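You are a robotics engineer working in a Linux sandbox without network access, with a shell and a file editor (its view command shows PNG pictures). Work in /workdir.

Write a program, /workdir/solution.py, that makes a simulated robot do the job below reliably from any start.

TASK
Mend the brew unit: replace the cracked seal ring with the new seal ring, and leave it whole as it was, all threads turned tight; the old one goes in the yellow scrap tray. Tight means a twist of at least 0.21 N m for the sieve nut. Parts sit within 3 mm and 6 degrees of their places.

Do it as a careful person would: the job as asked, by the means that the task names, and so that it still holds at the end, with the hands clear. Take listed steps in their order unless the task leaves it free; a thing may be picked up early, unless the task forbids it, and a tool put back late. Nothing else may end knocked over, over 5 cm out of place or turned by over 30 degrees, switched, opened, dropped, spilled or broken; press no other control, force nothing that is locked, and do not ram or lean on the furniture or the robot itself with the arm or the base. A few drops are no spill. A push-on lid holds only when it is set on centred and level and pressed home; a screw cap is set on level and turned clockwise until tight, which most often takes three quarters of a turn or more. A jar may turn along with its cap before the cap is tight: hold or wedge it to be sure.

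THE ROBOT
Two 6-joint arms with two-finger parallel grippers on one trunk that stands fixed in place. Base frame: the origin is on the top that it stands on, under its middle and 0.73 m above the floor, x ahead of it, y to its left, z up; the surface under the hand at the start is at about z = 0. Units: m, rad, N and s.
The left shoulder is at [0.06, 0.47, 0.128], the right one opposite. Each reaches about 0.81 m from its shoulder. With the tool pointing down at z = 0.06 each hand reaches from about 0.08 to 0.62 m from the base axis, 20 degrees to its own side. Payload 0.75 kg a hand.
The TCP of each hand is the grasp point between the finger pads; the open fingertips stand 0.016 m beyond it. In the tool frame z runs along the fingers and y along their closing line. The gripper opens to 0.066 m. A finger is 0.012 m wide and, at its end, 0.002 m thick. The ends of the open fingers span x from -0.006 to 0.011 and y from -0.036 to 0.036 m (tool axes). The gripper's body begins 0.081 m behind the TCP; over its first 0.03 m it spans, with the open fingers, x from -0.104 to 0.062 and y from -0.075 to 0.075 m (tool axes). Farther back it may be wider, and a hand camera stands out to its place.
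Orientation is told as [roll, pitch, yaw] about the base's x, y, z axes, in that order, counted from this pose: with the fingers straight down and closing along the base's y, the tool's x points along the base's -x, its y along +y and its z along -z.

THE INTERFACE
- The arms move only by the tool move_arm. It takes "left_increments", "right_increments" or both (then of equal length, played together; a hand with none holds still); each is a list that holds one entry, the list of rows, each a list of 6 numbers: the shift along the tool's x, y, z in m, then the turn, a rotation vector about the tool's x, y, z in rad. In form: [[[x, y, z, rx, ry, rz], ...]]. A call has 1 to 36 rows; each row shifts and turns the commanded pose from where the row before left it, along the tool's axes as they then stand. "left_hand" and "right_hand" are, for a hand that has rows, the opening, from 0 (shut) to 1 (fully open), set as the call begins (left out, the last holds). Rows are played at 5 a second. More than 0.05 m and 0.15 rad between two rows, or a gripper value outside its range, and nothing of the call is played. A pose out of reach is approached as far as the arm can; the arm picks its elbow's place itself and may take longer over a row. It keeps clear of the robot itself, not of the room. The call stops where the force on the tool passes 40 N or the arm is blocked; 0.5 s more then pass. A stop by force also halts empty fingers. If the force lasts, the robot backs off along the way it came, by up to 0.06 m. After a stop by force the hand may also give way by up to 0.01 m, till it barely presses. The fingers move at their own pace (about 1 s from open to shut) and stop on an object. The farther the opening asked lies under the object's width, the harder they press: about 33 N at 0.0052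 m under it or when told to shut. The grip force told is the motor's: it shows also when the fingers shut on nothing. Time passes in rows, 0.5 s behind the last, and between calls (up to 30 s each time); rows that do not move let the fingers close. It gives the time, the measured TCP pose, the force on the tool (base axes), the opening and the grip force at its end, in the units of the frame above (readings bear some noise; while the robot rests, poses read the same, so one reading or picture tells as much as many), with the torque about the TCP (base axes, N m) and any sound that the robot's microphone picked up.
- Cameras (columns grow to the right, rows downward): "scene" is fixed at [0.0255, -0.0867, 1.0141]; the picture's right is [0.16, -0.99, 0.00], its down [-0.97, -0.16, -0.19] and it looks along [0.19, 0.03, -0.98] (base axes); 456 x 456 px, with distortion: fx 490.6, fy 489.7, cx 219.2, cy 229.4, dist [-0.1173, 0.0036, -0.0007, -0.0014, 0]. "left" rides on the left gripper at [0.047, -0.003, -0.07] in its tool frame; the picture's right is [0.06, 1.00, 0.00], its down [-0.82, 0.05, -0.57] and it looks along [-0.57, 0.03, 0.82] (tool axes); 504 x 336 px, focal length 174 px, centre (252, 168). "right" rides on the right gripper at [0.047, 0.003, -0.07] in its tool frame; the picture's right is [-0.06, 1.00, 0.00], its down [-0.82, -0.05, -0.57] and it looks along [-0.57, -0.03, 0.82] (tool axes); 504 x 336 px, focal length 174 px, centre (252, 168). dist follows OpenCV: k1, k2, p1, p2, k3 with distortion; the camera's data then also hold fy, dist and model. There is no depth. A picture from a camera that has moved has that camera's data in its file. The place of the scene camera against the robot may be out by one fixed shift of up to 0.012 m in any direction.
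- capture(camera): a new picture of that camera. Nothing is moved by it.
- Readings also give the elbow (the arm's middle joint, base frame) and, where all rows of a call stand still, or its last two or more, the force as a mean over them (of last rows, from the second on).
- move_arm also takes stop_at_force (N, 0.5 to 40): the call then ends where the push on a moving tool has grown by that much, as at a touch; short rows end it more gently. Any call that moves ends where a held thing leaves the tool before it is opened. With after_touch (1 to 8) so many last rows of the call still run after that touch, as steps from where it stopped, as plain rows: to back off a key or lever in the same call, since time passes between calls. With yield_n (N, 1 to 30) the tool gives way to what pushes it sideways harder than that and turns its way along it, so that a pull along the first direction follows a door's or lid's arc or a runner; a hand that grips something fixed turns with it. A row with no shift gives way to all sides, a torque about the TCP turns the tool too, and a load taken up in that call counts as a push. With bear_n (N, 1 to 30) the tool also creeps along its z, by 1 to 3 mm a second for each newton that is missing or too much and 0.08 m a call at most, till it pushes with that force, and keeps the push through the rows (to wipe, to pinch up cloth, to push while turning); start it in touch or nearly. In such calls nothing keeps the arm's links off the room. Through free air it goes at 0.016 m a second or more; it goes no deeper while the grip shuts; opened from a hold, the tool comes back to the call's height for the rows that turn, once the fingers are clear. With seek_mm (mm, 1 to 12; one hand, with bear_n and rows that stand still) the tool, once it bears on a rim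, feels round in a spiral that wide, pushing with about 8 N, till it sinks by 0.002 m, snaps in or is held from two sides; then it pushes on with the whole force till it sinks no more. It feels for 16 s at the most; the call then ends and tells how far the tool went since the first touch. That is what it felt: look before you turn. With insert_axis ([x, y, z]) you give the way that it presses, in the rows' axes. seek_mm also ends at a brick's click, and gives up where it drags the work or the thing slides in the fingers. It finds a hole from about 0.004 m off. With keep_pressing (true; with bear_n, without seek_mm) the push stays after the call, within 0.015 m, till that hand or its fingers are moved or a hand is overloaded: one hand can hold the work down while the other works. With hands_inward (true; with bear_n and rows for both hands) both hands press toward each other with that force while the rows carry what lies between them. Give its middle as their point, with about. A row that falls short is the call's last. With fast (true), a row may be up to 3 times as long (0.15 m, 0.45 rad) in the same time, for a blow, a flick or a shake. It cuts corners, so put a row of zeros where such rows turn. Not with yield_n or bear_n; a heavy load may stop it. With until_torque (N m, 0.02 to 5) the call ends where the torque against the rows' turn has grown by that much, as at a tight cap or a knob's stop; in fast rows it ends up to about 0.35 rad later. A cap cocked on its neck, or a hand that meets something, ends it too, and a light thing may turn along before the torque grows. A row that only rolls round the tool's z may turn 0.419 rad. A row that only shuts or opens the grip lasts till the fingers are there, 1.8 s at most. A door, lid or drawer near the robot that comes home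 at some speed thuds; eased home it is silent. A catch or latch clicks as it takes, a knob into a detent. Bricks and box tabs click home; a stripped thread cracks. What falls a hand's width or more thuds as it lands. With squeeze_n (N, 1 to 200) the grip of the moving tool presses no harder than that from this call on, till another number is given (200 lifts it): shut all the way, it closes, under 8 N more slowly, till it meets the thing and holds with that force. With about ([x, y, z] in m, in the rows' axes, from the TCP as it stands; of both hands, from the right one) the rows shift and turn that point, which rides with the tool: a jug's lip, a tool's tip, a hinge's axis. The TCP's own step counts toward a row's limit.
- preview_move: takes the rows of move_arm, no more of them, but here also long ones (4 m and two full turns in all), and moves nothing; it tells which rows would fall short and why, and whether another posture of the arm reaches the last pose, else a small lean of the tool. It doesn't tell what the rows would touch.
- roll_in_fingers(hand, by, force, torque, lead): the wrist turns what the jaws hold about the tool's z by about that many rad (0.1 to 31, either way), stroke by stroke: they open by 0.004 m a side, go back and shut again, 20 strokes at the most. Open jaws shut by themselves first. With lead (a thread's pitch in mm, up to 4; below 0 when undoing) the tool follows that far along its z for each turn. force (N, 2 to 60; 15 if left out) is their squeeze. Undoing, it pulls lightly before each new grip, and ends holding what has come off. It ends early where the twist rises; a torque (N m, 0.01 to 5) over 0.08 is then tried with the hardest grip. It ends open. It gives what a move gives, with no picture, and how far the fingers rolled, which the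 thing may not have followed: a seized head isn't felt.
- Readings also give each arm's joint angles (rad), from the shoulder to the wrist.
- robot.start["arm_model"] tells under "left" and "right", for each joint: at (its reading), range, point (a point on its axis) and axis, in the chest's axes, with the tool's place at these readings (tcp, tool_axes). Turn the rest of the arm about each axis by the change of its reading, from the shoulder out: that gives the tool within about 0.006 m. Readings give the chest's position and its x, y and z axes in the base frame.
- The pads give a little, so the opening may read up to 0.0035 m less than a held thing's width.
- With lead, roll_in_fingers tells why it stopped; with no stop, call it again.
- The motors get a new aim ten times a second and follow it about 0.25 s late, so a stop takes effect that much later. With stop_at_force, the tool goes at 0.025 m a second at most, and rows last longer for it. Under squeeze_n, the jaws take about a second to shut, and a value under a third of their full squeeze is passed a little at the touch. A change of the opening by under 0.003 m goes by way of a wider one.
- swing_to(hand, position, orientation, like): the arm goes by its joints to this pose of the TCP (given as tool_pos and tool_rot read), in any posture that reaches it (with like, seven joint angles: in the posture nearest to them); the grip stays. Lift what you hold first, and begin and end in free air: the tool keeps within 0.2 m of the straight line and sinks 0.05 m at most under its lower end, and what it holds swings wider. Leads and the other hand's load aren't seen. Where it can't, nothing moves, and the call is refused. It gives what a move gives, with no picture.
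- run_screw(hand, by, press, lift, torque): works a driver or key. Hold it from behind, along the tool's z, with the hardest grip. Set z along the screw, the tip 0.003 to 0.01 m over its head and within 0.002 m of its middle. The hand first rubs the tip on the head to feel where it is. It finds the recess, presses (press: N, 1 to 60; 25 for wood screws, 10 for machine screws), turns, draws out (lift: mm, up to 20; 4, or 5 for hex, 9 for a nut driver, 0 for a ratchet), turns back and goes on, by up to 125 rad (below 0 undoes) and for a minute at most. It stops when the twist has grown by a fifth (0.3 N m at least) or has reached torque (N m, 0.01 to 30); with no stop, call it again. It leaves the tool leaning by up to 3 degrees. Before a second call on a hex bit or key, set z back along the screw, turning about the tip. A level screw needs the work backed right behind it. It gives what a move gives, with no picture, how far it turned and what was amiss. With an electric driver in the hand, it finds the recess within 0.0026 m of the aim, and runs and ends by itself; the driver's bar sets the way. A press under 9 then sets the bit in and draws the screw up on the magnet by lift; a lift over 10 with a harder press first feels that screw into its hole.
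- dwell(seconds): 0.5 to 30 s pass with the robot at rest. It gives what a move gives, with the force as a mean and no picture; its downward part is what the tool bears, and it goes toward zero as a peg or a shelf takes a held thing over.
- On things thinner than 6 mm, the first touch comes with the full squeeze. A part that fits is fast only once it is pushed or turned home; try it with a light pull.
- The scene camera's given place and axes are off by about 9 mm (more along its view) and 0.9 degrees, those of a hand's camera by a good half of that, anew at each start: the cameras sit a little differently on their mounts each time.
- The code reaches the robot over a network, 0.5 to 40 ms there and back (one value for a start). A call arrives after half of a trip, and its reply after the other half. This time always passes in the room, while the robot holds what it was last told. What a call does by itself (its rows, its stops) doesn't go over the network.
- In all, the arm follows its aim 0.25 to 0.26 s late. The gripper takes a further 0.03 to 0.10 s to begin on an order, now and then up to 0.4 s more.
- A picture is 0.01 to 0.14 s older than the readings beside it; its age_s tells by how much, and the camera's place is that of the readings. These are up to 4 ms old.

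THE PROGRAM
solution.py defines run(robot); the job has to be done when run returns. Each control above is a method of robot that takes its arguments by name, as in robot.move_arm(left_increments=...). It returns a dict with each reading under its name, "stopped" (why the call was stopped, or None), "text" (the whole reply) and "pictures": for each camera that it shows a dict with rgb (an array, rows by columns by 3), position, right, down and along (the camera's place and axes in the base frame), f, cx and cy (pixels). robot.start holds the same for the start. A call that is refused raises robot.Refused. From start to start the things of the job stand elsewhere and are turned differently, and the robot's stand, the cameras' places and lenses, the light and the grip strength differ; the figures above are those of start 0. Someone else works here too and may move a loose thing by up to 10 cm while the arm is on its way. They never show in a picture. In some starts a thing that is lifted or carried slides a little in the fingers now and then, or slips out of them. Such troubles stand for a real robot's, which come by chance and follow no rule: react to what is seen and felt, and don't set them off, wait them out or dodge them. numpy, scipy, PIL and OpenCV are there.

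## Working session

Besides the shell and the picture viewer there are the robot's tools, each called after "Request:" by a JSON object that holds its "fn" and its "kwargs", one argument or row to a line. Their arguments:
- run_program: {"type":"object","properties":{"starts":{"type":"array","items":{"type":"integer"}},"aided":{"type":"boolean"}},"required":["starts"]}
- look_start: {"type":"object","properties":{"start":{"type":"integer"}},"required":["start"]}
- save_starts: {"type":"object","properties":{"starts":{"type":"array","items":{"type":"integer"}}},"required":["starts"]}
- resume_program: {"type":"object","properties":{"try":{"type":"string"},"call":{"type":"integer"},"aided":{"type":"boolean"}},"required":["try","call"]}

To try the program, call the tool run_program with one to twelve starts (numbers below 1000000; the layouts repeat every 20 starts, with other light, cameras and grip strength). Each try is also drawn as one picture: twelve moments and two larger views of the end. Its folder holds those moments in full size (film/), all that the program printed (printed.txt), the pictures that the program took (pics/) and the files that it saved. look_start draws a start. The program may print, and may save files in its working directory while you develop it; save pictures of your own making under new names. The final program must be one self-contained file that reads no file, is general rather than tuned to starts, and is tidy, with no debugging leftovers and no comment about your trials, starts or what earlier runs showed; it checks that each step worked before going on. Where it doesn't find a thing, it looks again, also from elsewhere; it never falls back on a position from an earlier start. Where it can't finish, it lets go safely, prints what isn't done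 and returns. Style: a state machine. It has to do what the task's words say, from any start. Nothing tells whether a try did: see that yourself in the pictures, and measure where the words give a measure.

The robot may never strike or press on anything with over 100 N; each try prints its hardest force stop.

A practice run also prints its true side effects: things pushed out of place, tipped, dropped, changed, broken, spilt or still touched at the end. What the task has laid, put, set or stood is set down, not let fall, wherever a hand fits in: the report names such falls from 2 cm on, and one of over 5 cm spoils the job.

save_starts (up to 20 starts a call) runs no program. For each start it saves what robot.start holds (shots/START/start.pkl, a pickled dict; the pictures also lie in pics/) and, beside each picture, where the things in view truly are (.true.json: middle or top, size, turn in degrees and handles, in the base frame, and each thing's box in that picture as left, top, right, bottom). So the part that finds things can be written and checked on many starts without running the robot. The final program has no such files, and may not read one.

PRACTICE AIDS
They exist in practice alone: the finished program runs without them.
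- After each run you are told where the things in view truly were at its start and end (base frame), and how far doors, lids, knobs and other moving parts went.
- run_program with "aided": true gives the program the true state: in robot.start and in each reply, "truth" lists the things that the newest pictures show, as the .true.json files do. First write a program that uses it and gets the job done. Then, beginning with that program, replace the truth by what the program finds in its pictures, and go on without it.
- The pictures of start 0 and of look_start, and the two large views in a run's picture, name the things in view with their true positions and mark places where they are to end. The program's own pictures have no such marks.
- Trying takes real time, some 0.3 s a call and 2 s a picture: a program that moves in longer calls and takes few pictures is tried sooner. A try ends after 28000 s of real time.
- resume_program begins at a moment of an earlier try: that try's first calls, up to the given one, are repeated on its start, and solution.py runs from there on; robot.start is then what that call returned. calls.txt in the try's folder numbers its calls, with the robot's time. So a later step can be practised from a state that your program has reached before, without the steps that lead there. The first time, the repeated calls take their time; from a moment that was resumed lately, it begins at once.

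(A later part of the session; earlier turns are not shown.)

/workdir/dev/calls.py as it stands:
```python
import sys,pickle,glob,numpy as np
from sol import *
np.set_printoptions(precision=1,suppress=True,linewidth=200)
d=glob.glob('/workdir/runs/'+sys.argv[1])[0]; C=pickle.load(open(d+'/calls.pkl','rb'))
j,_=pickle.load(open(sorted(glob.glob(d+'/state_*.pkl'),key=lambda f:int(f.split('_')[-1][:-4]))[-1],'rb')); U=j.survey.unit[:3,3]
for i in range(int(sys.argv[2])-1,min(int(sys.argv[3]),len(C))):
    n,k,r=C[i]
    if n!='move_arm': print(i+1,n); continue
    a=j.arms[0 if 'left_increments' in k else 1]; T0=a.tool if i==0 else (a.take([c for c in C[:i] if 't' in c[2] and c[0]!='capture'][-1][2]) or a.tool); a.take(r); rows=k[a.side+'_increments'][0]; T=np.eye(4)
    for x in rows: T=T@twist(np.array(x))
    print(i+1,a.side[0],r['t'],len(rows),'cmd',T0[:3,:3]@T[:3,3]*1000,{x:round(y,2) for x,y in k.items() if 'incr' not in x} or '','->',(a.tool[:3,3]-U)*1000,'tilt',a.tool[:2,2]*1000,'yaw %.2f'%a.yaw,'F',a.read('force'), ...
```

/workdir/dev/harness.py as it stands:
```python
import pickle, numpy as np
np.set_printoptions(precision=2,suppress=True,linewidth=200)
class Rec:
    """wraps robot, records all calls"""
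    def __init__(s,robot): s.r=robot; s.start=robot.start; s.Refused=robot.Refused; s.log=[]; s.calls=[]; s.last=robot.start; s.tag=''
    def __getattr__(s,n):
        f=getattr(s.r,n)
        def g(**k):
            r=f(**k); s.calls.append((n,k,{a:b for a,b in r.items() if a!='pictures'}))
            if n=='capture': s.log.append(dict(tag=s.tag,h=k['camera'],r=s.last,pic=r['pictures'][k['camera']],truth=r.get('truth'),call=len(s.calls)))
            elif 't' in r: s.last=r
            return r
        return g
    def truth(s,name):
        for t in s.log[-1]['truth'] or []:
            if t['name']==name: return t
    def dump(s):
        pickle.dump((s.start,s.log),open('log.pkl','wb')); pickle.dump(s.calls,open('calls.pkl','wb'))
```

```bash
cd /workdir && sed -n 1,380p src/e_job.py
```

```text
# ---------------------------------------------------------------- handling the parts

REACH = 0.565         # how far from its shoulder an arm works with the fingers straight down
HOVER = 0.06          # height of the TCP for a close look at the table
OVERVIEW = 0.16       # and for a look at the stack or round a place
LOOKOUT_HEIGHT = 0.29
REST = (0.22, 0.31, -1.5)     # x, y and yaw for the left arm, mirrored for the right
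LOOKOUTS = [(0.2, 0.12, -1.5), (0.2, 0.12, -0.3), (0.12, 0.16, -0.6), (0.29, 0.14, -0.9),
            (0.24, 0.14, -2.4), (0.2, 0.26, 0.2), (0.22, 0.14, 1.4)]
TURNS = np.arange(-27, 28) / 10     # yaws from an arm's bearing
TURNED = np.array([pose(axes=rot(UP * turn)) for turn in TURNS])
PITCHES = np.array(sorted(np.arange(-6, 7) / 10, key=abs))
SWING = np.pi / 4     # how far the hand may pitch with its fingertips at the table


class Workshop:
    """The two arms at the table. The worker is the arm nearer to the unit."""

    def __init__(self, robot):
        self.arms = [Arm(robot, side) for side in ("left", "right")]
        self.survey = self.table = self.worker = None
        self.stack = {part: UP * part.seat for part in (OLD_RING, SIEVE, NUT)}    # places in the unit's frame
        self.lost_at = np.zeros(3)

    def other(self, arm):
        return self.arms[1 - self.arms.index(arm)]

    def serving(self, position):
        """The worker, unless only the other arm reaches the position."""
        helper = self.other(self.worker)
        reach = REACH if position[0] > self.worker.chain.shoulder[0] else 0.0
        return self.worker if self.worker.distance(position) < max(reach, helper.distance(position)) else helper

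    @property
    def stud(self):
        return self.survey.unit[:3, 3]

    @property
    def stack_yaw(self):
        """The yaw at which the camera looks across the unit."""
        bearing = self.worker.bearing(self.stud)
        return bearing + wrap(2 * (self.survey.place[2] - bearing)) / 2

    # ------------------------------------------------------------ getting about

    def travel(self, arm, position, yaw, pitch=0.0):
        """Take the hand over what is in the way, in a bow round the mast. What it holds is carried low."""
        start = arm.position
        count = int(max(norm(position - start) / 0.03, abs(yaw - arm.yaw) / 0.1, abs(pitch - arm.pitch) / 0.1)) + 2
        line, yaws, pitches = (np.linspace(*ends, count) for ends in ((start, position), (arm.yaw, yaw), (arm.pitch, pitch)))
        way = line
        if self.table is not None:
            if arm.held:
                line[1:-1, 2] = line[:, 2].min()
            relief = self.table.relief()[..., :5]
            mast = relief > TALLEST + 0.01

            def clearance(heights, way):
                return self.table.clearance(heights, list(map(pointing, way, yaws, pitches)))

            way = min((line + np.outer(np.sin(np.linspace(0, np.pi, count)), [bow, 0, 0]) for bow in (0, 0.04, 0.08, 0.12)),
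                      key=lambda way: (clearance(mast, way) < 0).sum())
            needed = maximum_filter1d(way[:, 2] + np.maximum(0.02 - clearance(relief * ~mast, way).min(1), 0), 3)
            way[:, 2] = np.minimum(np.maximum.accumulate(needed), np.maximum.accumulate(needed[::-1])[::-1])
        arm.resting = False
        arm.move(*map(arm.reaching, way, yaws, pitches), arm.reaching(position, yaw, pitch), step=0.042)
        self.check_hold(arm)
        if arm.reply["stopped"]:
            raise Trouble(f"the {arm.side} arm was stopped on its way")

    def go_to_lookout(self, arm, lookout):
        x, y, yaw = lookout
        side = np.sign(arm.chain.shoulder[1])
        self.travel(arm, np.array([x, side * y, LOOKOUT_HEIGHT]), side * yaw)

    def rest(self, arm):
        if not arm.resting:
            self.go_to_lookout(arm, REST)
            arm.resting = True

    def visit(self, arm, position, yaw, pitch=0.0):
        self.rest(self.other(arm))
        self.travel(arm, position, yaw, pitch)

    def tour(self, arms, lookouts):
        """Pictures from each of the lookouts, each with the arm that took it."""
        for arm in arms:
            self.rest(self.other(arm))
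            for lookout in lookouts:
                self.go_to_lookout(arm, lookout)
                yield arm, arm.look()

    def rooms(self, arm, position, relief, pitch):
        """How much room the hand has at a position, for each of the turns."""
        tools = pose(position + UP * dip(pitch), rot(UP * arm.bearing(position))) @ TURNED @ pointing(0 * UP, 0, pitch)
        wrist_straight = (pitch < -0.65) & (np.abs(TURNS) < 0.7)
        usable = arm.reaches(tools) & (np.abs(TURNS) < 2.75 - abs(pitch)) & ~wrist_straight
        return np.where(usable, self.table.room(relief, tools), -0.04)

    def best_attitude(self, arm, position, relief, pitches=(0.0,), axis=UP):
        """The yaw, and the first of the pitches, that leave the hand room at a position; and that room.

        The fingers close square to the axis.
        """
        yaws, best = arm.bearing(position) + TURNS, None
        square = np.abs(np.cos(yaws) * axis[1] - np.sin(yaws) * axis[0]) < 0.06
        for pitch in pitches:
            rooms = np.where(square, self.rooms(arm, position, relief, pitch), -0.04)
            k = np.argmax(rooms + np.convolve(rooms, [0.1] * 5, "same") - 0.003 * np.abs(yaws - self.stack_yaw))
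            if best is None or rooms[k] > best[2]:
                best = yaws[k], pitch, rooms[k]
            if best[2] >= 0.005:
                break
        return best

    def free_spot(self, part, arms, wish, room_at):
        """A place on the table, near the wish, where room_at(arm, position, relief) gives these arms room."""
        relief = self.table.relief()
        spots = GRID[::6, ::6].reshape(-1, 3)
        spots = spots[(relief[cell_of(spots)][:, -1] == 0) & (spots[:, 0] > self.worker.chain.shoulder[0])]
        distances = np.array([arm.distance(spots) for arm in arms])
        costs = 0.08 * norm(spots - wish) + 0.3 * np.maximum(distances.max(0) - REACH, 0)
        costs[(distances.min(0) < 0.22) | (distances.max(0) > REACH + 0.03)] = np.inf
        plenty, best, spot = 0.03, -np.inf, None
        for k in np.argsort(costs):
            if plenty - costs[k] <= best:
                break
            room = min(plenty, *(room_at(arm, spots[k] + UP * part.grasp, relief) for arm in arms))
            if room > 0 and room - costs[k] > best:
                best, spot = room - costs[k], spots[k]
        if spot is None:
            raise Trouble(f"there is no room for the {part.name}")
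        return spot

    def room_to_lay(self, arm, position, relief):
        return self.best_attitude(arm, position, relief, (arm.upright if arm.held else 0.0) + PITCHES[:5])[2]

    def rooms_to_swing(self, arm, position, relief):
        return np.min([self.rooms(arm, position, relief, pitch) for pitch in (-SWING, 0.0, SWING)], 0)

    def beside_unit(self, arm):
        return self.stud + (arm.chain.shoulder - self.stud) * [1, 1, 0] * 0.15 / arm.distance(self.stud)

    # ------------------------------------------------------------ looking

    def views(self, near):
        """Pictures of the table: first round a place, then from more and more lookouts."""
        arm, above = self.serving(near), near * [1, 1, 0] + UP * OVERVIEW
        yaw, _, room = self.best_attitude(arm, above, self.table.relief())
        if room > 0:
            self.visit(arm, above, yaw)
            yield arm.look()
        for lookouts in ([REST] + LOOKOUTS[:2], LOOKOUTS[2:]):
            for _, picture in self.tour([arm, self.other(arm)], lookouts):
                yield picture

    def find_tray(self):
        before = self.table.tray
        for picture in self.views(self.stud if before is None else before[:3, 3]):
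            self.table.update(picture, [])
            if self.table.tray is not before:
                return
        raise Trouble("the tray is nowhere to be seen")

    def find(self, part):
        """Look for a part on the stack and on the table, unless its place is known."""
        if part in self.stack or part in self.table.parts or any(arm.held is part for arm in self.arms):
            return
        if norm((self.lost_at - self.stud)[:2]) < 0.04 and self.see_on_stack(part) is not None:
            return
        for picture in self.views(self.lost_at):
            self.table.update(picture, [part])
            if part in self.table.parts:
                return
        self.table.refuted, self.lost_at = [], self.stud
        raise Trouble(f"the {part.name} is nowhere to be seen")

    def see_unit(self, picture):
        """The unit's frame as this picture shows it."""
        guess = inv(picture.camera) @ self.survey.unit
        fit = picture.fit(unit_edges, lambda x: guess @ twist(x), [0.002] * 3 + [0.004] * 3)
        note("unit", fit.x[:3] * 1000, fit.share)
        if fit.share < 0.5:
            raise Trouble("the unit is not seen clearly")
        return picture.camera @ fit.frame

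    def look_at_stack(self, back=0.0):
        self.visit(self.worker, self.stud + rot(UP * self.stack_yaw) @ [-back, 0, OVERVIEW], self.stack_yaw)
        picture = self.worker.look()
        return picture, self.see_unit(picture)

    def see_on_stack(self, part):
        """Note where a part lies on the stack and give its tilt, or None. A slanting view shows height and tilt."""
        picture, unit = self.look_at_stack(0.06)
        self.stack.pop(part, None)
        self.lost_at = self.stud
        frame = find_on_stack(picture, unit, part)
        note("stack", part.name, frame if frame is None else untwist(frame)[:5] * 1000)
        if frame is None:
            return None
        self.stack[part] = frame[:3, 3]
        return norm(frame[:2, 2])

    def see_in_hand(self, arm):
        """Measure how the held part lies in the fingers. Gives the picture, or None if the part is not made out."""
        part, picture = arm.held, arm.look()
        beside_fingers, picture.free = picture.free, picture.all_free()
        guess = inv(arm.mount) @ arm.hold
        fit = search_part(picture, part, guess, 0.007, 0.004)
        slid = search_part(picture, part, guess, 0.007, 0.004, np.linspace(-0.45, 0.45, 7))
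        note("held", part.name, fit.x[:3] * 1000, fit.hits, fit.share, slid.x[:5] * 1000, slid.hits)
        if abs(slid.x[4]) > 0.13 and slid.hits > 1.15 * fit.hits:
            fit = slid
        if fit.share < 0.45:
            return None
        arm.hold = arm.mount @ fit.frame
        picture.free = beside_fingers
        picture.hide_part(part, fit.frame)
        return picture

    def check_hold(self, arm):
        if arm.held and not arm.grips(arm.held):
            part, arm.held, self.lost_at = arm.held, None, arm.tool[:3, 3]
            raise Trouble(f"the {part.name} is not in the hand")

    # ------------------------------------------------------------ taking and laying down

    def close_on(self, arm, part, frame):
        """Shut the fingers on a part that lies in this frame."""
        arm.grip(0)
        tilt = arm.pitch - pitch_of(frame[:3, 2] @ arm.tool[:3, :3])
        lying = pose(part.middle(frame), rot(UP * arm.yaw) @ rot([0, tilt, 0])) @ pose(-UP * part.waist)
        arm.held, arm.hold = part, inv(arm.tool) @ lying
        arm.hold[1, 3] = 0
        self.table.parts.pop(part, None)
        self.stack.pop(part, None)
        self.check_hold(arm)

    def take_hold(self, arm, part, frame, yaw, pitch):
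        """With the fingers about a part, take it and lift it."""
        position = part.grasp_position(frame, yaw, pitch)
        if not arm.reply["stopped"]:
            arm.settle(pointing(position, yaw, pitch), 0.001, tries=3)
        note("grasp", part.name, (arm.position - position) * 1000)
        if norm(arm.position - position) > 0.003:
            raise Trouble(f"the fingers do not get down beside the {part.name}")
        self.close_on(arm, part, frame)
        arm.move(arm.reaching(position + UP * 0.03, yaw, pitch), step=0.008, in_touch=True)
        self.check_hold(arm)

    def grasp(self, arm, part, frame, yaw, pitch=0.0):
        goal = pointing(part.grasp_position(frame, yaw, pitch), yaw, pitch)
        arm.move(raised(goal, 0.014))
        arm.settle(raised(goal, 0.014), 0.002)
        arm.move(goal, step=0.005)
        self.take_hold(arm, part, frame, yaw, pitch)

    def plan_grasp(self, wanted, part):
        """The arm, yaw, pitch and room for taking a part from the table; the wanted arm if it does so with ease."""
        frame, relief, plans = self.table.parts[part], self.table.relief(without=part), []
        position = part.grasp_position(frame, 0.0, 0.0) + UP * (self.table.floor(part) - part.foot(frame)[2])
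        for arm in (wanted, self.other(wanted)):
            if arm is self.serving(position) or position[0] > arm.chain.shoulder[0]:
                plans.append((arm, *self.best_attitude(arm, position, relief, PITCHES, frame[:3, 2])))
        return max(plans, key=lambda plan: min(plan[3], 0.005) - 0.01 * max(abs(plan[2]), 0.2))

    def pick_up(self, wanted, part):
        """Look closely at a part on the table and take it, unless it does not lie as it was thought to."""
        before = self.table.parts[part]
        place = self.lost_at = part.middle(before) * [1, 1, 0]
        arm, yaw, pitch, room = self.plan_grasp(wanted, part)
        note("pick", part.name, arm.side, place * 1000, before[:3, 2], yaw, pitch, room)
        if room < 0:
            del self.table.parts[part]
            raise Trouble(f"there is no room for the fingers at the {part.name}")
        self.visit(arm, place + UP * HOVER, yaw, pitch)
        del self.table.parts[part]
        self.table.update(arm.look(), [part])
        frame = self.table.parts.get(part)
        if frame is None:
            self.table.refuted.append(place)
        elif norm((part.middle(frame) - place)[:2]) < min(room + 0.003, 0.02) and abs(frame[:3, 2] @ arm.tool[:3, 1]) < 0.15:
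            self.table.refuted = []
            self.grasp(arm, part, frame, yaw, pitch)

    def take_off(self, part):
        _, unit = self.look_at_stack()
        self.grasp(self.worker, part, unit @ pose(self.stack[part]), self.stack_yaw)

    def set_down(self, arm, place, yaw, pitch):
        """Lower the held part till it stands at the place and loosen the fingers. Gives the part's frame."""
        part = arm.held
        goal = pointing(place + UP * (LOWEST_GRASP + dip(pitch)), yaw, pitch)
        goal[:3, 3] += np.maximum(place + UP * 0.0007 - part.foot(goal @ arm.hold), [-1, -1, 0])
        for height, step in ((0.008, 0.015), (0.0, 0.004)):
            arm.move(raised(goal, height), step=step)
            self.check_hold(arm)
        note("set", gap(goal, arm.tool) * 1000, arm.read("force"))
        lying = arm.tool @ arm.hold
        arm.let_go(2 * part.radius + 0.007)
        self.lost_at = place
        return raised(lying, place[2] - part.foot(lying)[2])

    def lay_down(self, arm, place):
        """Lay the held part at the place, the right way up, and see where it lies."""
        part = arm.held
        yaw, pitch, room = self.best_attitude(arm, place + UP * part.grasp, self.table.relief(), arm.upright + PITCHES[:7])
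        note("lay", part.name, place * 1000, yaw, pitch, room)
        if room < 0:
            raise Trouble(f"there is no room to lay down the {part.name}")
        self.visit(arm, place + UP * HOVER, yaw, pitch)
        self.see_in_hand(arm)
        self.set_down(arm, place, yaw, pitch)
        arm.move(arm.reaching(place + UP * HOVER, yaw, pitch), step=0.015, in_touch=True)
        arm.let_go()
        self.table.update(arm.look(), [part])

    def turn_over(self, arm):
        """Right the held part by quarter turns: stand it on the table, swing the hand and take a new hold."""
        part = arm.held
        spot = self.free_spot(part, [arm], self.beside_unit(arm), lambda *at: self.rooms_to_swing(*at).max())
        rooms = self.rooms_to_swing(arm, spot + UP * part.grasp, self.table.relief())
        yaw = arm.bearing(spot) + TURNS[np.argmax(rooms + np.convolve(rooms, [0.1] * 5, "same"))]
        while abs(arm.upright) > SWING + 0.2:
            sense = np.sign(arm.upright)
            standing = sense * ((abs(arm.upright) + SWING - 0.15) % (np.pi / 2) - SWING + 0.15)
            note("turn", part.name, spot * 1000, yaw, arm.upright, standing)
            self.visit(arm, spot + UP * HOVER, yaw, standing)
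            frame = self.set_down(arm, spot, yaw, standing)
            arm.let_go(2 * part.radius + 0.012)
            arm.move(*(pointing(part.grasp_position(frame, yaw, pitch) + UP * 0.002, yaw, pitch)
                       for pitch in np.linspace(standing, -sense * SWING, 18)))
            self.take_hold(arm, part, frame, yaw, -sense * SWING)

    def lay_aside(self, arm):
        if abs(arm.upright) > SWING + 0.2:
            self.turn_over(arm)
        self.lay_down(arm, self.free_spot(arm.held, [arm], self.beside_unit(arm), self.room_to_lay))

    def fetch(self, arm, part):
        """Get a part squarely into this hand from wherever it is, by way of the other hand if need be."""
        other = self.other(arm)
        for _ in range(12):
            self.find(part)
            if arm.held is part:
                if abs(arm.upright) < (0.05 if part is NUT else 0.25):
                    return
                self.lay_aside(arm)
            elif other.held is part:
                if abs(other.upright) > SWING + 0.2:
                    self.turn_over(other)
                between = (arm.chain.shoulder + other.chain.shoulder) / 2 * [1, 1, 0] + [0.1, 0, 0]
                self.lay_down(other, self.free_spot(part, self.arms, between, self.room_to_lay))
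            elif part in self.stack:
                self.take_off(part)
            else:
                self.pick_up(arm, part)
        raise Trouble(f"the {part.name} could not be picked up")

    def park(self, part):
        """See to it that a part lies on the table."""
        self.find(part)
        if part not in self.table.parts:
            self.fetch(self.worker, part)
            self.lay_aside(self.worker)

    # ------------------------------------------------------------ building the stack

    def over_stud(self, height):
        """The pose that has the held part level on the stud's axis at that height, and the part's way there."""
        arm = self.worker
        self.check_hold(arm)
        picture = self.see_in_hand(arm)
        if picture is None or abs(arm.upright) > (0.13 if arm.held is NUT else 0.4):
            raise Trouble(f"the {arm.held.name} lies askew in the hand")
        wanted = pose(apply(self.see_unit(picture), UP * height), rot(UP * self.stack_yaw))
        note("align", arm.held.name, gap(arm.tool @ arm.hold, wanted)[:5] * 1000)
        return wanted @ inv(arm.hold), gap(arm.tool @ arm.hold, wanted)
```

```bash
cd /workdir && sed -n 380,700p src/e_job.py
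```

```text
        return wanted @ inv(arm.hold), gap(arm.tool @ arm.hold, wanted)

    def lower_onto_stack(self, entry, *heights):
        """Line the held part up with its underside at the entry's height, and lower it in stages."""
        arm, part = self.worker, self.worker.held
        self.visit(arm, self.stud + UP * (STUD_TOP + 0.012 + part.radius * norm(arm.hold[:2, 2]) + part.grasp), self.stack_yaw)
        for _ in range(3):
            goal, error = self.over_stud(entry)
            if norm(error[:2]) < 0.0006 and abs(error[2]) < 0.002 and norm(error[3:5]) < 0.03:
                break
            arm.move(goal, step=0.01)
            self.check_hold(arm)
            arm.settle(goal, 0.0006)
        level = entry
        for height in heights:
            for _ in range(4):
                self.check_hold(arm)
                arm.move(raised(goal, height - level), step=0.002)
                (goal, error), level = self.over_stud(height), height
                if error[2] > -0.003 or norm(error[:2]) > 0.003:
                    break
                arm.move(raised(goal, -error[2] - 0.001))
            if norm(error[:2]) > 0.003 or error[2] < -0.004 or norm(error[3:5]) > 0.2:
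                raise Trouble(f"the {part.name} does not go on")

    def check_seat(self, part):
        tilt = self.see_on_stack(part)
        if tilt is None or tilt > 0.13 or not self.on_stud(part) or self.stack[part][2] > part.seat + 0.002:
            raise Trouble(f"the {part.name} does not sit in its place")
        self.stack[part] = UP * part.seat

    def on_stud(self, part):
        return part in self.stack and norm(self.stack[part][:2]) < 0.003

    def seat(self, part, *heights):
        arm = self.worker
        self.fetch(arm, part)
        self.lower_onto_stack(*heights, part.seat)
        arm.let_go()
        self.stack[part] = UP * part.seat
        arm.move(raised(arm.tool, 0.03), step=0.01)
        self.check_seat(part)


# ---------------------------------------------------------------- the job

STROKE = 5.2                    # rad of one turn of the wrist
LEAD = 0.001 / (2 * np.pi)      # how far the nut travels for each rad
NUT_FREE = 0.116                # height of the nut's underside where the thread ends
TIGHT = 0.34                    # N m: well over what is asked, since the reading is rough
PATIENCE = 8                    # how often a state may fail


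class Job(Workshop):
    """The state machine. Each state does one step, checks it and returns the next state."""

    def __init__(self, robot):
        super().__init__(robot)
        self.pictures = []
        self.scrapped = self.tight = False
        self.resume = None

    def work(self, state, mishaps):
        failures = collections.Counter()
        step_back = {self.measure_unit: self.find_unit, self.run_nut_down: self.unscrew_nut,
                     self.tighten_nut: self.run_nut_down}
        while state:
            note("STATE", state.__name__)
            try:
                state = state()
            except mishaps as mishap:
                print(f"{state.__name__}: {mishap}")
                note("TROUBLE", mishap)
                failures[state] += 1
                if state == self.give_up:
                    return
                if failures[state] >= PATIENCE:
                    self.resume = self.give_up
                elif state != self.recover:
                    self.resume = state if failures[state] % 2 else step_back.get(state, state)
                state = self.recover if failures[self.recover] < PATIENCE else self.give_up

    # ------------------------------------------------------------ getting to know the table

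    def find_unit(self):
        self.survey, self.table, self.pictures = None, None, []
        for arm in self.arms:
            arm.zeros = np.zeros(6)
            self.rest(arm)
            self.pictures.append((arm, arm.joints, arm.look()))
        for lookouts in (LOOKOUTS[:2], LOOKOUTS[2:]):
            for arm, picture in self.tour(self.arms[::-1], lookouts):
                self.pictures.append((arm, arm.joints, picture))
                self.sight_unit(arm, picture)
            if self.survey and len({view[0] for view in self.survey.views}) == 2:
                self.worker = min(self.arms, key=lambda arm: arm.distance(self.stud))
                return self.measure_unit
        raise Trouble("the unit is not seen by both hands")

    def sight_unit(self, arm, picture):
        for nut in sightings(picture, NUT, NUT.seat):
            if self.survey and norm((nut - self.stud)[:2]) > 0.1:
                continue
            yaw, turn = (self.survey.place[2], 0.25) if self.survey else (0.0, np.pi)
            fit = search_unit(picture, inv(picture.camera) @ pose(nut * [1, 1, 0], rot(UP * yaw)), turn)
            if fit.share > 0.74 and fit.hits > 120:
                unit = picture.camera @ fit.frame
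                self.survey = self.survey or Survey(self.arms, [*unit[:2, 3], np.arctan2(unit[1, 0], unit[0, 0])])
                self.survey.add(arm, fit)
                return

    def measure_unit(self):
        arm = self.worker
        for back, z, turn in ((-0.01, 0.2, -0.7), (0.03, 0.2, 0.5), (0.0, 0.17, 0.0)):
            self.visit(arm, self.stud + rot(UP * self.stack_yaw) @ [-back, 0, z], self.stack_yaw + turn)
            picture = arm.look()
            guess = inv(picture.camera) @ self.survey.unit
            fit = picture.fit(whole_unit_edges, lambda x: guess @ twist(x), [0.01] * 3 + [0.03] * 3, (8, 6, 4, 3, 2, 2))
            note("measure", fit.share, fit.x * 1000)
            if fit.share > 0.65:
                self.survey.add(arm, fit)
            self.pictures.append((arm, arm.joints, picture))
        if fit.share < 0.65 or norm(fit.x[:3]) > 0.005:
            raise Trouble("the views of the unit do not agree")
        return self.map_table

    def map_table(self):
        self.table = Table(self.survey.unit, [arm.chain.shoulder for arm in self.arms])
        for arm, joints, picture in self.pictures:
            picture.camera = arm.chain.forward(joints + arm.zeros) @ arm.mount
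            self.table.known |= picture.colours_at(GRID) == TABLE
        for _, _, picture in self.pictures:
            self.table.update(picture, [NEW_RING])
        if self.table.tray is None:
            self.find_tray()
        self.find(NEW_RING)
        return self.unscrew_nut

    # ------------------------------------------------------------ taking the stack apart

    def reach_for_nut(self, yaw):
        """Set the open fingers round the nut on the stud, and give the place of its underside."""
        arm = self.worker
        _, unit = self.look_at_stack()
        place = apply(unit, UP * max(self.stack[NUT][2], NUT.seat))
        arm.roll(yaw - arm.yaw)
        arm.move(pointing(place + UP * NUT.grasp, yaw), step=0.008)
        return place

    def grip_nut(self, place, yaw, squeeze):
        arm = self.worker
        if abs(yaw - arm.yaw) > 0.5:
            arm.grip(0.045)
            arm.roll(yaw - arm.yaw, rate=0.41)
        arm.settle(pointing(place + UP * NUT.grasp, yaw), 0.0012)
        arm.grip(0, squeeze)
        if not arm.grips(NUT):
            raise Trouble("the nut is not between the fingers")

    def leave_nut(self):
        arm = self.worker
        arm.let_go()
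        arm.roll(self.stack_yaw - arm.yaw)

    def unscrew_nut(self):
        arm = self.worker
        self.tight = False
        if self.see_on_stack(NUT) is None or not self.on_stud(NUT):
            return self.park_nut
        yaw = arm.bearing(self.stud) - STROKE / 2
        place = self.reach_for_nut(yaw)
        for _ in range(12):
            self.grip_nut(place, yaw, 200)
            arm.roll(STROKE, rate=0.41)
            note("undo", (arm.tool[:3, 3] - place) * 1000, arm.read("force"), arm.read("wrist_torque"), arm.reply["stopped"])
            place[2] += STROKE * LEAD
            if place[2] > NUT_FREE and arm.grips(NUT):
                place[2], start, before = NUT_FREE, arm.chain.forward(arm.aim), arm.tool[2, 3]
                arm.move(raised(start, 0.007), step=0.004, in_touch=True)
                note("pull", (arm.tool[2, 3] - before) * 1000, arm.read("force"))
                if arm.tool[2, 3] > before + 0.003 and not arm.reply["stopped"]:
                    self.close_on(arm, NUT, pose(arm.position - UP * NUT.grasp))
                    arm.move(raised(start, 0.02), step=0.008, in_touch=True)
                    self.check_hold(arm)
                    return self.park_nut
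                if not arm.grips(NUT):
                    raise Trouble("the nut is not between the fingers")
                arm.move(start, in_touch=True)
        raise Trouble("the nut does not come off")

    def park_nut(self):
        self.find(NUT)
        if self.on_stud(NUT):
            return self.unscrew_nut
        self.park(NUT)
        return self.park_sieve

    def park_sieve(self):
        self.park(SIEVE)
        return self.seat_new_ring if self.scrapped else self.scrap_old_ring

    def scrap_old_ring(self):
        table = self.table
        arm = self.serving(table.tray[:3, 3])
        self.find(OLD_RING)
        if not table.in_tray(OLD_RING):
            self.fetch(arm, OLD_RING)
            self.find_tray()
            arm = arm if arm.distance(table.tray[:3, 3]) < REACH + 0.02 else self.serving(table.tray[:3, 3])
            self.fetch(arm, OLD_RING)
            self.lay_down(arm, table.tray[:3, 3] + UP * TRAY_FLOOR)
        if not table.in_tray(OLD_RING):
            raise Trouble("the cracked ring is not in the tray")
        self.scrapped = True
        return self.withdraw if self.tight else self.seat_new_ring

    # ------------------------------------------------------------ putting it together

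    def seat_new_ring(self):
        self.seat(NEW_RING, 0.103)
        return self.seat_sieve

    def seat_sieve(self):
        self.seat(SIEVE, STUD_TOP + 0.003, STUD_TOP - 0.008)
        return self.start_nut

    def start_nut(self):
        arm = self.worker
        self.find(NUT)
        if not self.on_stud(NUT):
            self.fetch(arm, NUT)
            self.lower_onto_stack(STUD_TOP + 0.003, NUT_FREE - 0.001)
            arm.roll(arm.bearing(self.stud) - STROKE / 2 - arm.yaw, until_torque=0.15)
            note("start", arm.tool[:3, 3] * 1000, arm.read("force"), arm.read("wrist_torque"), arm.reply["stopped"])
            self.leave_nut()
        return self.run_nut_down

    def run_nut_down(self):
        arm = self.worker
        if self.see_on_stack(NUT) is None or not self.on_stud(NUT):
            raise Trouble("the nut is not on the stud")
        yaw = arm.bearing(self.stud) + STROKE / 2
        place = self.reach_for_nut(yaw)
        for _ in range(12):
            self.grip_nut(place, yaw, 15)
            arm.move(raised(arm.chain.forward(arm.aim), -0.001), in_touch=True)
            arm.roll(-STROKE, 0.35 if place[2] > NUT.seat + 0.0016 else 0.15, until_torque=0.12)
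            note("down", (arm.tool[:3, 3] - place) * 1000, arm.read("force"), arm.read("wrist_torque"), arm.reply["stopped"])
            if arm.reply["stopped"]:
                break
            place[2] = max(place[2] - STROKE * LEAD, NUT.seat)
        self.leave_nut()
        self.check_seat(NUT)
        return self.tighten_nut

    def tighten_nut(self):
        arm = self.worker
        yaw = arm.bearing(self.stud) + 1.0
        place = self.reach_for_nut(yaw)
        arm.settle(pointing(place + UP * NUT.grasp, yaw), 0.0008)
        arm.roll(-0.3, rate=0.1)
        friction = arm.read("wrist_torque")[2]
        arm.grip(0)
        torques = [0.0]
        while min(torques[-2:]) < TIGHT and torques[-1] < TIGHT + 0.08 and len(torques) < 30 and arm.grips(NUT):
            arm.roll(-np.clip((TIGHT - torques[-1]) / 2, 0.03, 0.1))
            torques.append(arm.read("wrist_torque")[2] - friction)
        note("tight", friction, np.array(torques) * 100)
        self.leave_nut()
        if np.mean(sorted(torques)[-2:]) < TIGHT - 0.06:
            raise Trouble("the nut does not get tight")
        self.check_seat(NUT)
        self.tight = True
        return self.withdraw

    # ------------------------------------------------------------ ending

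    def withdraw(self):
        for arm in self.arms:
            self.rest(arm)
            self.table.update(arm.look(), [OLD_RING])
        if not self.table.in_tray(OLD_RING):
            return self.scrap_old_ring
        print("The brew unit is mended.")
        return None

    def recover(self):
        """Get the hands free and empty."""
        for arm in self.arms:
            if arm.held and not arm.grips(arm.held):
                arm.held, self.lost_at = None, arm.tool[:3, 3]
            if not arm.held and arm.read("width") > 0.01:
                arm.let_go()
            if arm.tool[2, 3] < OVERVIEW:
                arm.move(arm.reaching(arm.position + UP * 0.035, arm.yaw, arm.pitch), step=0.008)
            if arm.held:
                self.lay_aside(arm)
            else:
                arm.let_go()
        return self.resume

    def give_up(self):
        steps = {"the cracked ring is not in the tray": self.scrapped, "the new ring is not fitted": NEW_RING in self.stack,
                 "the sieve is not in the unit": SIEVE in self.stack, "the nut is not tightened": self.tight}
        print("Not done:", "; ".join(step for step, done in steps.items() if not done))
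        for arm in self.arms:
            if arm.held:
                arm.move(raised(arm.tool, arm.held.grasp - arm.tool[2, 3]), step=0.005, stop_at_force=12)
                arm.let_go()
        for arm in self.arms:
            self.rest(arm)
        return None


def note(*words):
    pass


def run(robot):
    job = Job(robot)
    job.work(job.find_unit, (Trouble, robot.Refused))
```

```bash
cd /workdir && cat solution.py; cat dev/stub.py; cat dev/drv.py; cat dev/rp.py; cd dev; python3 calls.py 032_start9 0 70
```

```text
import sys; sys.path.insert(0,'/workdir/dev')
import drv
from sol import *
def fn(j,R,note):
    arm=j.worker
    def looks(part,tag):
        R.tag=tag; c=j.lost_at.copy(); b=arm.bearing(c)
        for z,y in ((HOVER,-1.5),(HOVER,-.7),(HOVER,0),(HOVER,.8),(OVERVIEW,0)):
            j.visit(arm,c+UP*z,b+y); arm.look()
        for l in LOOKOUTS[5:6]+[REST]: j.go_to_lookout(arm,l); arm.look()
        note('LOOKS',tag,c*1000); print(tag,R.truth({'nut':'sieve nut','sieve':'shower sieve'}[part.name]))
    for part in (NUT,SIEVE):
        j.fetch(arm,part)
        arm.hold=arm.hold@pose(UP*(part.height if part is SIEVE else .016),rot([0,np.pi,0]))
        j.lay_aside(arm); looks(part,'flipped '+part.name)
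        j.table.parts[part]=pose(j.lost_at)
    note('STATE','start_nut')
def run(robot): drv.run(robot,resume='/workdir/runs/031_start9/state_'+STATE+'.pkl',fn=fn)
STATE='92'
import sys; sys.path.insert(0,'/workdir/dev')
from drv import run
import sol,pickle,numpy as np,traceback,time
from harness import Rec
np.set_printoptions(precision=1,suppress=True,linewidth=200)
N={'new seal ring':'new','shower sieve':'sieve','sieve nut':'nut','cracked seal ring':'old','scrap tray':'tray'}
import copyreg
def part(name): return {p.name:p for p in (sol.OLD_RING,sol.NEW_RING,sol.SIEVE,sol.NUT)}[name]
copyreg.pickle(sol.Part,lambda p:(part,(p.name,)))
def load(f):
    j,name=pickle.load(open(f,'rb'))
    for a in j.arms: a.held=a.held and part(a.held.name)
    if j.table: j.table.parts={part(p.name):v for p,v in j.table.parts.items()}
    if getattr(j,'resume',None): j.resume=getattr(j,j.resume)
    return j,name
def run(robot,resume=None,fn=None):
    R=Rec(robot); out=open('notes.txt','w'); last={}; J=[None]
    def note(*w):
        ch=[]
        for l in R.log[note.n:]:
            for t in l['truth'] or []:
                if t['name'] in N:
                    v=(*[round(x*1000) for x in t['centre']],t['tilt'])
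                    if last.get(t['name'])!=v: ch=[c for c in ch if not c.startswith(N[t['name']])]+[f"{N[t['name']]}{v}"]
                    last[t['name']]=v
        note.n=len(R.log)
        print(f"c{len(R.calls)} p{len(R.log)-1} t{R.last['t']:.0f}",*[round(float(x),2) if isinstance(x,float) else x for x in w],'|' if ch else '',*ch,file=out,flush=True)
        if w[0]=='STATE':
            R.tag=w[1]; j=J[0]
            for a in j.arms: a.robot=None
            keep=j.pictures,j.resume; j.pictures=[]; j.resume=j.resume and j.resume.__name__
            pickle.dump((j,w[1]),open(f'state_{len(R.calls)}.pkl','wb')); j.pictures,j.resume=keep
            for a in j.arms: a.robot=R
    note.n=0; sol.note=note
    try:
        if resume:
            j,name=load(resume); J[0]=j
            for a in j.arms: a.robot=R
            if fn: fn(j,R,note)
            else: j.work(getattr(j,name),(sol.Trouble,R.Refused))
        else:
            J[0]=j=sol.Job(R); j.work(j.find_unit,(sol.Trouble,R.Refused))
        note('END')
    except Exception as e:
        note('EXC',traceback.format_exc()[-700:]); print('EXC',repr(e))
    finally: R.dump()
from sol import *
import pickle,glob,drv
from edge0 import draw
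from sheet import sheet,lab
np.set_printoptions(precision=1,suppress=True,linewidth=200)
class Fake:
    def capture(s,camera): return {'pictures':{camera:s.cur}}
def openrun(run,state=None):
    d=glob.glob('/workdir/runs/'+run)[0]; st,log=pickle.load(open(d+'/log.pkl','rb'))
    j,_=drv.load(state or sorted(glob.glob(d+'/state_*.pkl'),key=lambda f:int(f.split('_')[-1][:-4]))[-1]); F=Fake()
    A={a.side:a for a in j.arms}
    def pic(i):
        l=log[i]; a=A[l['h']]; a.robot=F; a.take(l['r']); F.cur=l['pic']; return a,a.look()
    return j,log,pic
def show(p,items,box=(175,335,50,220),sc=4,text=''):
    us=np.vstack([p.pixels(apply(fr,e[:,:3])) for fr,e in items]); us=us[p.sample(p.free,us)>0]; x0,x1,y0,y1=box
    return lab(draw(p.rgb,us,sc)[y0*sc:y1*sc,x0*sc:x1*sc],text)
def truth(l,part):
    n={'new ring':'new seal ring','cracked ring':'cracked seal ring','sieve':'shower sieve','nut':'sieve nut'}[part.name]
    return next((t for t in l['truth'] or [] if t['name']==n),None)
import re
def noted(run,pat):
    d=glob.glob('/workdir/runs/'+run)[0]
    return [int(l.split()[1][1:]) for l in open(d+'/notes.txt') if re.search(pat,l)]Traceback (most recent call last):
  File "/workdir/dev/calls.py", line 5, in <module>
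    j,_=pickle.load(open(sorted(glob.glob(d+'/state_*.pkl'),key=lambda f:int(f.split('_')[-1][:-4]))[-1],'rb')); U=j.survey.unit[:3,3]
                         ~~~~~~~~~~~~~~~~~~~~~~~~~~~~~~~~~~~~~~~~~~~~~~~~~~~~~~~~~~~~~~~~~~~~~~~~~~~^^^^
IndexError: list index out of range
```

```bash
cd /workdir && ls runs/032_start9; cat runs/032_start9/notes.txt; cat dev/calls.py dev/harness.py; tail -20 runs/032_start9/calls.txt
```

```text
calls.pkl
calls.txt
film
film.png
log.pkl
notes.txt
pics
printed.txt
solution.py
c0 p-1 t186 pick nut left [146.4 264.    0. ] [ 0. -0.  1.] 1.13 0.0 0.01 
c6 p0 t195 grasp nut [-0.8  0.3 -0.1] | new(123, -57, 4, 0) sieve(199, 296, 5, 0) nut(142, 265, 8, 0) old(210, 140, 96, 0) tray(324, -118, 13, 0)
c8 p0 t198 turn nut [ 70. 250.   0.] -2.42 3.14 0.0 
c12 p0 t211 set [-0.9  0.2 -1.3  7.2 -0.9  6.3] [0.5, -5.1, -0.5] 
c18 p0 t222 grasp nut [ 0.4 -0.5 -0.2] 
c20 p0 t225 turn nut [ 70. 250.   0.] -2.42 2.35 0.78 
c23 p0 t233 set [-0.  -0.1  1.1 -5.5  4.3 -0.1] [-1.6, -2.6, 2.6] 
c27 p0 t241 grasp nut [-0.5 -0.5  0.6] 
c29 p0 t244 lay nut [130. 250.   0.] -2.96 0.79 0.03 
c31 p1 t249 held nut [-1.2  0.  -6.2] 41 0.69 [ -0.9   0.1  -6.   -0.  -25.6] 44 | nut(130, 250, 48, 179)
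c33 p1 t252 set [-0.2 -0.7  0.2  0.2  1.8 -2.8] [-1.4, -1.5, 2.5] 
c51 p9 t283 LOOKS flipped nut [130. 250.   0.] | nut(124, 250, 8, 180)
c51 p9 t283 pick sieve left [203.9 296.6   0. ] [-0.  0.  1.] 1.13 0.0 0.04 
c58 p10 t297 grasp sieve [ 2.  -1.4  2.9] 
c58 p10 t297 EXC  fn(j,R,note)
           ~~^^^^^^^^^^
  File "solution.py", line 13, in fn
    j.fetch(arm,part)
    ~~~~~~~^^^^^^^^^^
  File "/workdir/dev/sol.py", line 1118, in fetch
    self.pick_up(arm, part)
    ~~~~~~~~~~~~^^^^^^^^^^^
  File "/workdir/dev/sol.py", line 1045, in pick_up
    self.grasp(arm, part, frame, yaw, pitch)
    ~~~~~~~~~~^^^^^^^^^^^^^^^^^^^^^^^^^^^^^^
  File "/workdir/dev/sol.py", line 1017, in grasp
    self.take_hold(arm, part, frame, yaw, pitch)
    ~~~~~~~~~~~~~~^^^^^^^^^^^^^^^^^^^^^^^^^^^^^^
  File "/workdir/dev/sol.py", line 1007, in take_hold
    raise Trouble(f"the fingers do not get down beside the {part.name}")
sol.Trouble: the fingers do not get down beside the sieve
 
import sys,pickle,glob,numpy as np
from sol import *
np.set_printoptions(precision=1,suppress=True,linewidth=200)
d=glob.glob('/workdir/runs/'+sys.argv[1])[0]; C=pickle.load(open(d+'/calls.pkl','rb'))
j,_=pickle.load(open(sorted(glob.glob(d+'/state_*.pkl'),key=lambda f:int(f.split('_')[-1][:-4]))[-1],'rb')); U=j.survey.unit[:3,3]
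for i in range(int(sys.argv[2])-1,min(int(sys.argv[3]),len(C))):
    n,k,r=C[i]
    if n!='move_arm': print(i+1,n); continue
    a=j.arms[0 if 'left_increments' in k else 1]; T0=a.tool if i==0 else (a.take([c for c in C[:i] if 't' in c[2] and c[0]!='capture'][-1][2]) or a.tool); a.take(r); rows=k[a.side+'_increments'][0]; T=np.eye(4)
    for x in rows: T=T@twist(np.array(x))
    print(i+1,a.side[0],r['t'],len(rows),'cmd',T0[:3,:3]@T[:3,3]*1000,{x:round(y,2) for x,y in k.items() if 'incr' not in x} or '','->',(a.tool[:3,3]-U)*1000,'tilt',a.tool[:2,2]*1000,'yaw %.2f'%a.yaw,'F',a.read('force'),a.read('wrist_torque')[2],'w',a.read('width'),r['stopped'] or '',*[l for l in r['text'].split('\n') if 'sound' in l.lower() or 'heard' in l.lower()])
import pickle, numpy as np
np.set_printoptions(precision=2,suppress=True,linewidth=200)
class Rec:
    """wraps robot, records all calls"""
    def __init__(s,robot): s.r=robot; s.start=robot.start; s.Refused=robot.Refused; s.log=[]; s.calls=[]; s.last=robot.start; s.tag=''
    def __getattr__(s,n):
        f=getattr(s.r,n)
        def g(**k):
            r=f(**k); s.calls.append((n,k,{a:b for a,b in r.items() if a!='pictures'}))
            if n=='capture': s.log.append(dict(tag=s.tag,h=k['camera'],r=s.last,pic=r['pictures'][k['camera']],truth=r.get('truth'),call=len(s.calls)))
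            elif 't' in r: s.last=r
            return r
        return g
    def truth(s,name):
        for t in s.log[-1]['truth'] or []:
            if t['name']==name: return t
    def dump(s):
        pickle.dump((s.start,s.log),open('log.pkl','wb')); pickle.dump(s.calls,open('calls.pkl','wb'))
131 260.4 s capture
132 263.8 s move_arm
133 263.8 s capture
134 266.8 s move_arm
135 266.9 s capture
136 270.2 s move_arm
137 270.3 s capture
138 273.5 s move_arm
139 273.5 s capture
140 278.1 s move_arm
141 278.1 s capture
142 283.3 s move_arm
143 283.3 s capture
144 290.4 s move_arm
145 290.4 s capture
146 291.9 s move_arm
147 293.6 s move_arm
148 295.0 s move_arm
149 296.3 s move_arm
150 297.2 s move_arm
```

```bash
cd /workdir && cp runs/031_start9/state_92.pkl runs/032_start9/state_0.pkl; cd dev; python3 calls.py 032_start9 1 70; cat ../runs/032_start9/printed.txt
```

```text
1 l 189.1 11 cmd [-57.3 -33.6   0.2]  -> [-69.9 124.1  60.2] tilt [2.7 2.6] yaw 1.13 F [-1.9, 4.4, -1.5] -0.06 w 0.0654 
2 capture
3 l 190.6 4 cmd [  0.4   4.5 -27.9]  -> [-67.7 124.8  35.7] tilt [0.9 1.3] yaw 1.14 F [0.1, -0.6, 3.3] -0.02 w 0.0654 
4 l 192.5 7 cmd [ -0.5   0.8 -15.2]  -> [-67.4 125.2  20.9] tilt [-0.4 -3.8] yaw 1.13 F [0.5, -1.5, 4.4] 0.08 w 0.0654 
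5 l 193.8 4 cmd [-0.7  0.8 -0.4]  -> [-68.  127.5  19.1] tilt [1.8 0.7] yaw 1.13 F [1.4, -0.4, 1.2] 0.08 w 0.0654 
6 l 195.2 4 cmd [ 1.5 -4.9  3.6]  -> [-68.7 126.3  20.4] tilt [-1.2  2. ] yaw 1.14 F [-1.7, 4.4, -2.6] -0.04 w 0.0654 
7 l 196.5 1 cmd [0. 0. 0.] {'squeeze_n': 200, 'left_hand': 0.0} -> [-68.9 125.9  20.6] tilt [-2.7  0.6] yaw 1.13 F [-2.7, 5.4, 0.2] -0.07 w 0.0271 
8 l 198.4 7 cmd [ 0.8  0.3 31.9]  -> [-69.  125.9  49. ] tilt [-1.7  0.9] yaw 1.13 F [0.3, 0.0, -5.9] 0.02 w 0.0271 
9 l 206.4 36 cmd [-73.7 -17.1  10.2]  -> [-141.2  111.6   59.8] tilt [8.2 3.6] yaw -2.32 F [-0.1, 3.4, -0.9] -0.06 w 0.0271 
10 l 207.9 5 cmd [-2.1 -0.5  0. ]  -> [-144.3  111.1   59.3] tilt [5. 5.] yaw -2.43 F [-0.2, 5.0, -0.6] -0.01 w 0.0271 
11 l 209.4 5 cmd [ -4.2   0.7 -31.1]  -> [-146.5  106.9   31.9] tilt [ 1.2 -4.2] yaw -2.42 F [-0.4, -2.4, 3.4] -0.03 w 0.0271 
12 l 211.2 6 cmd [-0.9  1.7 -9.5]  -> [-148.1  108.9   21. ] tilt [1.  7.4] yaw -2.42 F [0.5, -5.1, -0.5] 0.05 w 0.0271 
13 l 212.5 1 cmd [0. 0. 0.] {'squeeze_n': 200, 'left_hand': 0.53} -> [-147.9  109.    21. ] tilt [1.7 5.2] yaw -2.42 F [-0.7, -0.5, 1.1] 0.09 w 0.0348 
14 l 213.5 1 cmd [0. 0. 0.] {'squeeze_n': 200, 'left_hand': 0.61} -> [-148.3  109.1   20.9] tilt [3.  6.5] yaw -2.42 F [0.7, -0.6, 0.9] 0.01 w 0.04 
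15 l 218.2 21 cmd [-0.7  4.5  2.6]  -> [-141.5  112.5   23.2] tilt [-536.4 -468.7] yaw -2.43 F [1.8, -3.3, 0.5] 0.13 w 0.04 
16 l 219.5 4 cmd [-0.1  2.  -3.3]  -> [-142.8  115.8   21. ] tilt [-539.2 -464.2] yaw -2.42 F [0.2, -0.2, 2.5] -0.03 w 0.04 
17 l 220.9 4 cmd [ 3.4 -3.8  0. ]  -> [-142.   114.5   18.9] tilt [-532.3 -464.3] yaw -2.42 F [-1.6, 5.0, 0.6] -0.04 w 0.0398 
18 l 222.2 4 cmd [ 1.2 -0.1  2.4]  -> [-141.2  114.2   19.7] tilt [-532.5 -465.2] yaw -2.43 F [-0.7, 0.2, -5.0] 0.09 w 0.04 
19 l 223.1 1 cmd [0. 0. 0.] {'squeeze_n': 200, 'left_hand': 0.0} -> [-140.8  114.    19.8] tilt [-531.6 -467.2] yaw -2.43 F [-1.5, 0.2, 0.4] 0.07 w 0.0269 
20 l 225.1 7 cmd [-0.   1.  29.6]  -> [-141.   114.9   49.1] tilt [-531.8 -465.3] yaw -2.42 F [-1.2, 0.3, -6.9] 0.15 w 0.0269 
21 l 229.9 21 cmd [ -5.8 -13.9   6.9]  -> [-149.9  104.2   54.8] tilt [539.2 455.8] yaw -2.43 F [2.0, 5.7, -0.1] 0.04 w 0.0269 
22 l 231.4 5 cmd [ -6.9  -3.6 -25.1]  -> [-156.4  100.6   30.6] tilt [533.7 463.7] yaw -2.42 F [1.0, 2.9, 1.8] 0.08 w 0.0269 
23 l 233.1 6 cmd [ 1.6  3.5 -9.3]  -> [-156.   100.9   23.2] tilt [526.8 457.6] yaw -2.42 F [-1.6, -2.6, 2.6] 0.14 w 0.0269 
24 l 234.5 1 cmd [0. 0. 0.] {'squeeze_n': 200, 'left_hand': 0.53} -> [-156.   100.9   23.2] tilt [526.  458.4] yaw -2.43 F [0.3, 1.4, -1.0] -0.07 w 0.0347 
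25 l 235.2 1 cmd [0. 0. 0.] {'squeeze_n': 200, 'left_hand': 0.61} -> [-156.   100.9   23.2] tilt [526.4 458. ] yaw -2.43 F [0.3, 0.7, -0.4] 0.04 w 0.0397 
26 l 239.9 21 cmd [ 5.3 15.9  0.5]  -> [-143.   114.3   24.9] tilt [-540.9 -456. ] yaw -2.43 F [-0.4, -2.0, -1.0] 0.18 w 0.0397 
27 l 241.3 4 cmd [ 2.2 -0.1 -1.1]  -> [-141.3  113.8   24.5] tilt [-534.6 -465.7] yaw -2.43 F [2.2, -1.5, 2.0] -0.2 w 0.0397 
28 l 242.2 1 cmd [0. 0. 0.] {'squeeze_n': 200, 'left_hand': 0.0} -> [-141.   114.    23.7] tilt [-537.4 -466.5] yaw -2.43 F [-1.3, 0.2, 4.7] 0.06 w 0.0267 
29 l 244.1 7 cmd [ 2.8 -1.5 32.1]  -> [-141.7  115.8   53. ] tilt [-533.  -465.4] yaw -2.43 F [-2.1, 2.3, -3.6] -0.05 w 0.0267 
30 l 249.1 21 cmd [53.5 -7.4  3. ]  -> [-91.2 107.3  56.3] tilt [695.2 132. ] yaw -2.95 F [1.0, -0.2, 2.3] -0.06 w 0.0264 
31 capture
32 l 250.7 5 cmd [ -6.4  -0.3 -25.2]  -> [-96.3 107.8  31.3] tilt [699.7 125.9] yaw -2.96 F [-0.7, -2.0, 3.0] 0.12 w 0.0264 
33 l 252.4 6 cmd [-0.6 -0.1 -8.2]  -> [-97.1 107.1  23.4] tilt [695.2 124.4] yaw -2.97 F [-1.4, -1.5, 2.5] 0.17 w 0.0264 
34 l 253.8 1 cmd [0. 0. 0.] {'squeeze_n': 200, 'left_hand': 0.53} -> [-97.2 107.3  23.3] tilt [695.2 123.9] yaw -2.97 F [-0.3, 0.9, -0.5] -0.03 w 0.0349 
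35 l 255.5 6 cmd [ 3.  -2.2 34.8]  -> [-94.3 108.8  54.2] tilt [693.7 125. ] yaw -2.97 F [1.0, -0.4, -5.1] -0.05 w 0.0349 
36 l 257.1 1 cmd [0. 0. 0.] {'squeeze_n': 200, 'left_hand': 1.0} -> [-94.4 108.8  54.2] tilt [694.4 125.3] yaw -2.97 F [-0.6, 1.0, 1.1] 0.05 w 0.0653 
37 capture
38 l 260.4 13 cmd [ 6.9  9.2 -1.6]  -> [-87.7 108.5  61.1] tilt [-6.1  3.4] yaw -2.77 F [-0.7, -0.8, 4.0] -0.02 w 0.0653 
39 capture
40 l 263.8 14 cmd [ 1.7  1.2 -1.1]  -> [-86.1 111.   58.8] tilt [1.  1.7] yaw -1.96 F [-0.4, -3.9, 1.8] -0.01 w 0.0653 
41 capture
42 l 266.8 12 cmd [ 0.7 -4.6  3.4]  -> [-85.6 110.   59.6] tilt [-0.6  3. ] yaw -1.27 F [-1.5, 4.6, -3.2] -0.05 w 0.0653 
43 capture
44 l 270.2 14 cmd [-1.3  0.9  1.1]  -> [-87.2 108.4  60.4] tilt [-1.2 -3.6] yaw -0.47 F [1.3, -4.5, -1.6] 0.02 w 0.0653 
45 capture
46 l 273.5 13 cmd [  3.6   3.1 100.9]  -> [-84.9 111.7 158.6] tilt [-1.7  1.7] yaw -1.26 F [0.2, 0.2, -4.7] 0.01 w 0.0653 
47 capture
48 l 278.1 20 cmd [ 70.5  10.7 128.1]  -> [-16.9 119.  289.9] tilt [-1.2  0.2] yaw 0.21 F [-1.2, 1.5, -2.6] 0.06 w 0.0653 
49 capture
50 l 283.3 23 cmd [18.4 53.3 -1.7]  -> [  5.4 169.2 290.7] tilt [-1.  -6.3] yaw -1.50 F [3.9, -5.2, 3.2] 0.06 w 0.0653 
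51 capture
52 l 290.4 32 cmd [ -18.7  -20.  -232.1]  -> [-13.6 156.   61.3] tilt [-0.1  3.9] yaw 1.13 F [-0.5, 0.5, 3.7] 0.04 w 0.0653 
53 capture
54 l 291.9 4 cmd [  3.2   1.9 -32.8]  -> [-10.4 158.2  28.8] tilt [0.1 1.5] yaw 1.13 F [-0.9, 1.0, 3.3] 0.08 w 0.0653 
55 l 293.6 6 cmd [ -0.   -0.1 -14.3]  -> [ -8.2 157.4  17.3] tilt [ 5.8 -9. ] yaw 1.12 F [1.1, -2.3, 17.9] -0.08 w 0.0657 
56 l 295.0 4 cmd [-2.2  0.9 -2.7]  -> [ -8.2 157.3  17.2] tilt [ 5.5 -9.9] yaw 1.12 F [2.1, -1.3, 28.5] -0.1 w 0.0663 
57 l 296.3 4 cmd [-2.   1.1 -2.6]  -> [ -8.2 157.3  17.2] tilt [ 5.5 -9.9] yaw 1.12 F [-1.3, 4.8, 36.2] -0.16 w 0.066 
58 l 297.2 4 cmd [-2.   1.1 -2.6]  -> [ -8.4 157.2  17.4] tilt [ 9.2 -6.3] yaw 1.12 F [-2.1, 3.3, 6.8] 0.07 w 0.066 stopped in row 2 (left hand): the force on the tool passed its limit at 55 N (the readings are from after the stop); the commanded pose is now the measured one
flipped nut {'name': 'sieve nut', 'centre': [0.124, 0.25, 0.008], 'size': [0.028, 0.027, 0.016], 'yaw': -125.0, 'tilt': 180, 'foot_top_z': [0.0, 0.016]}
EXC Trouble('the fingers do not get down beside the sieve')
```

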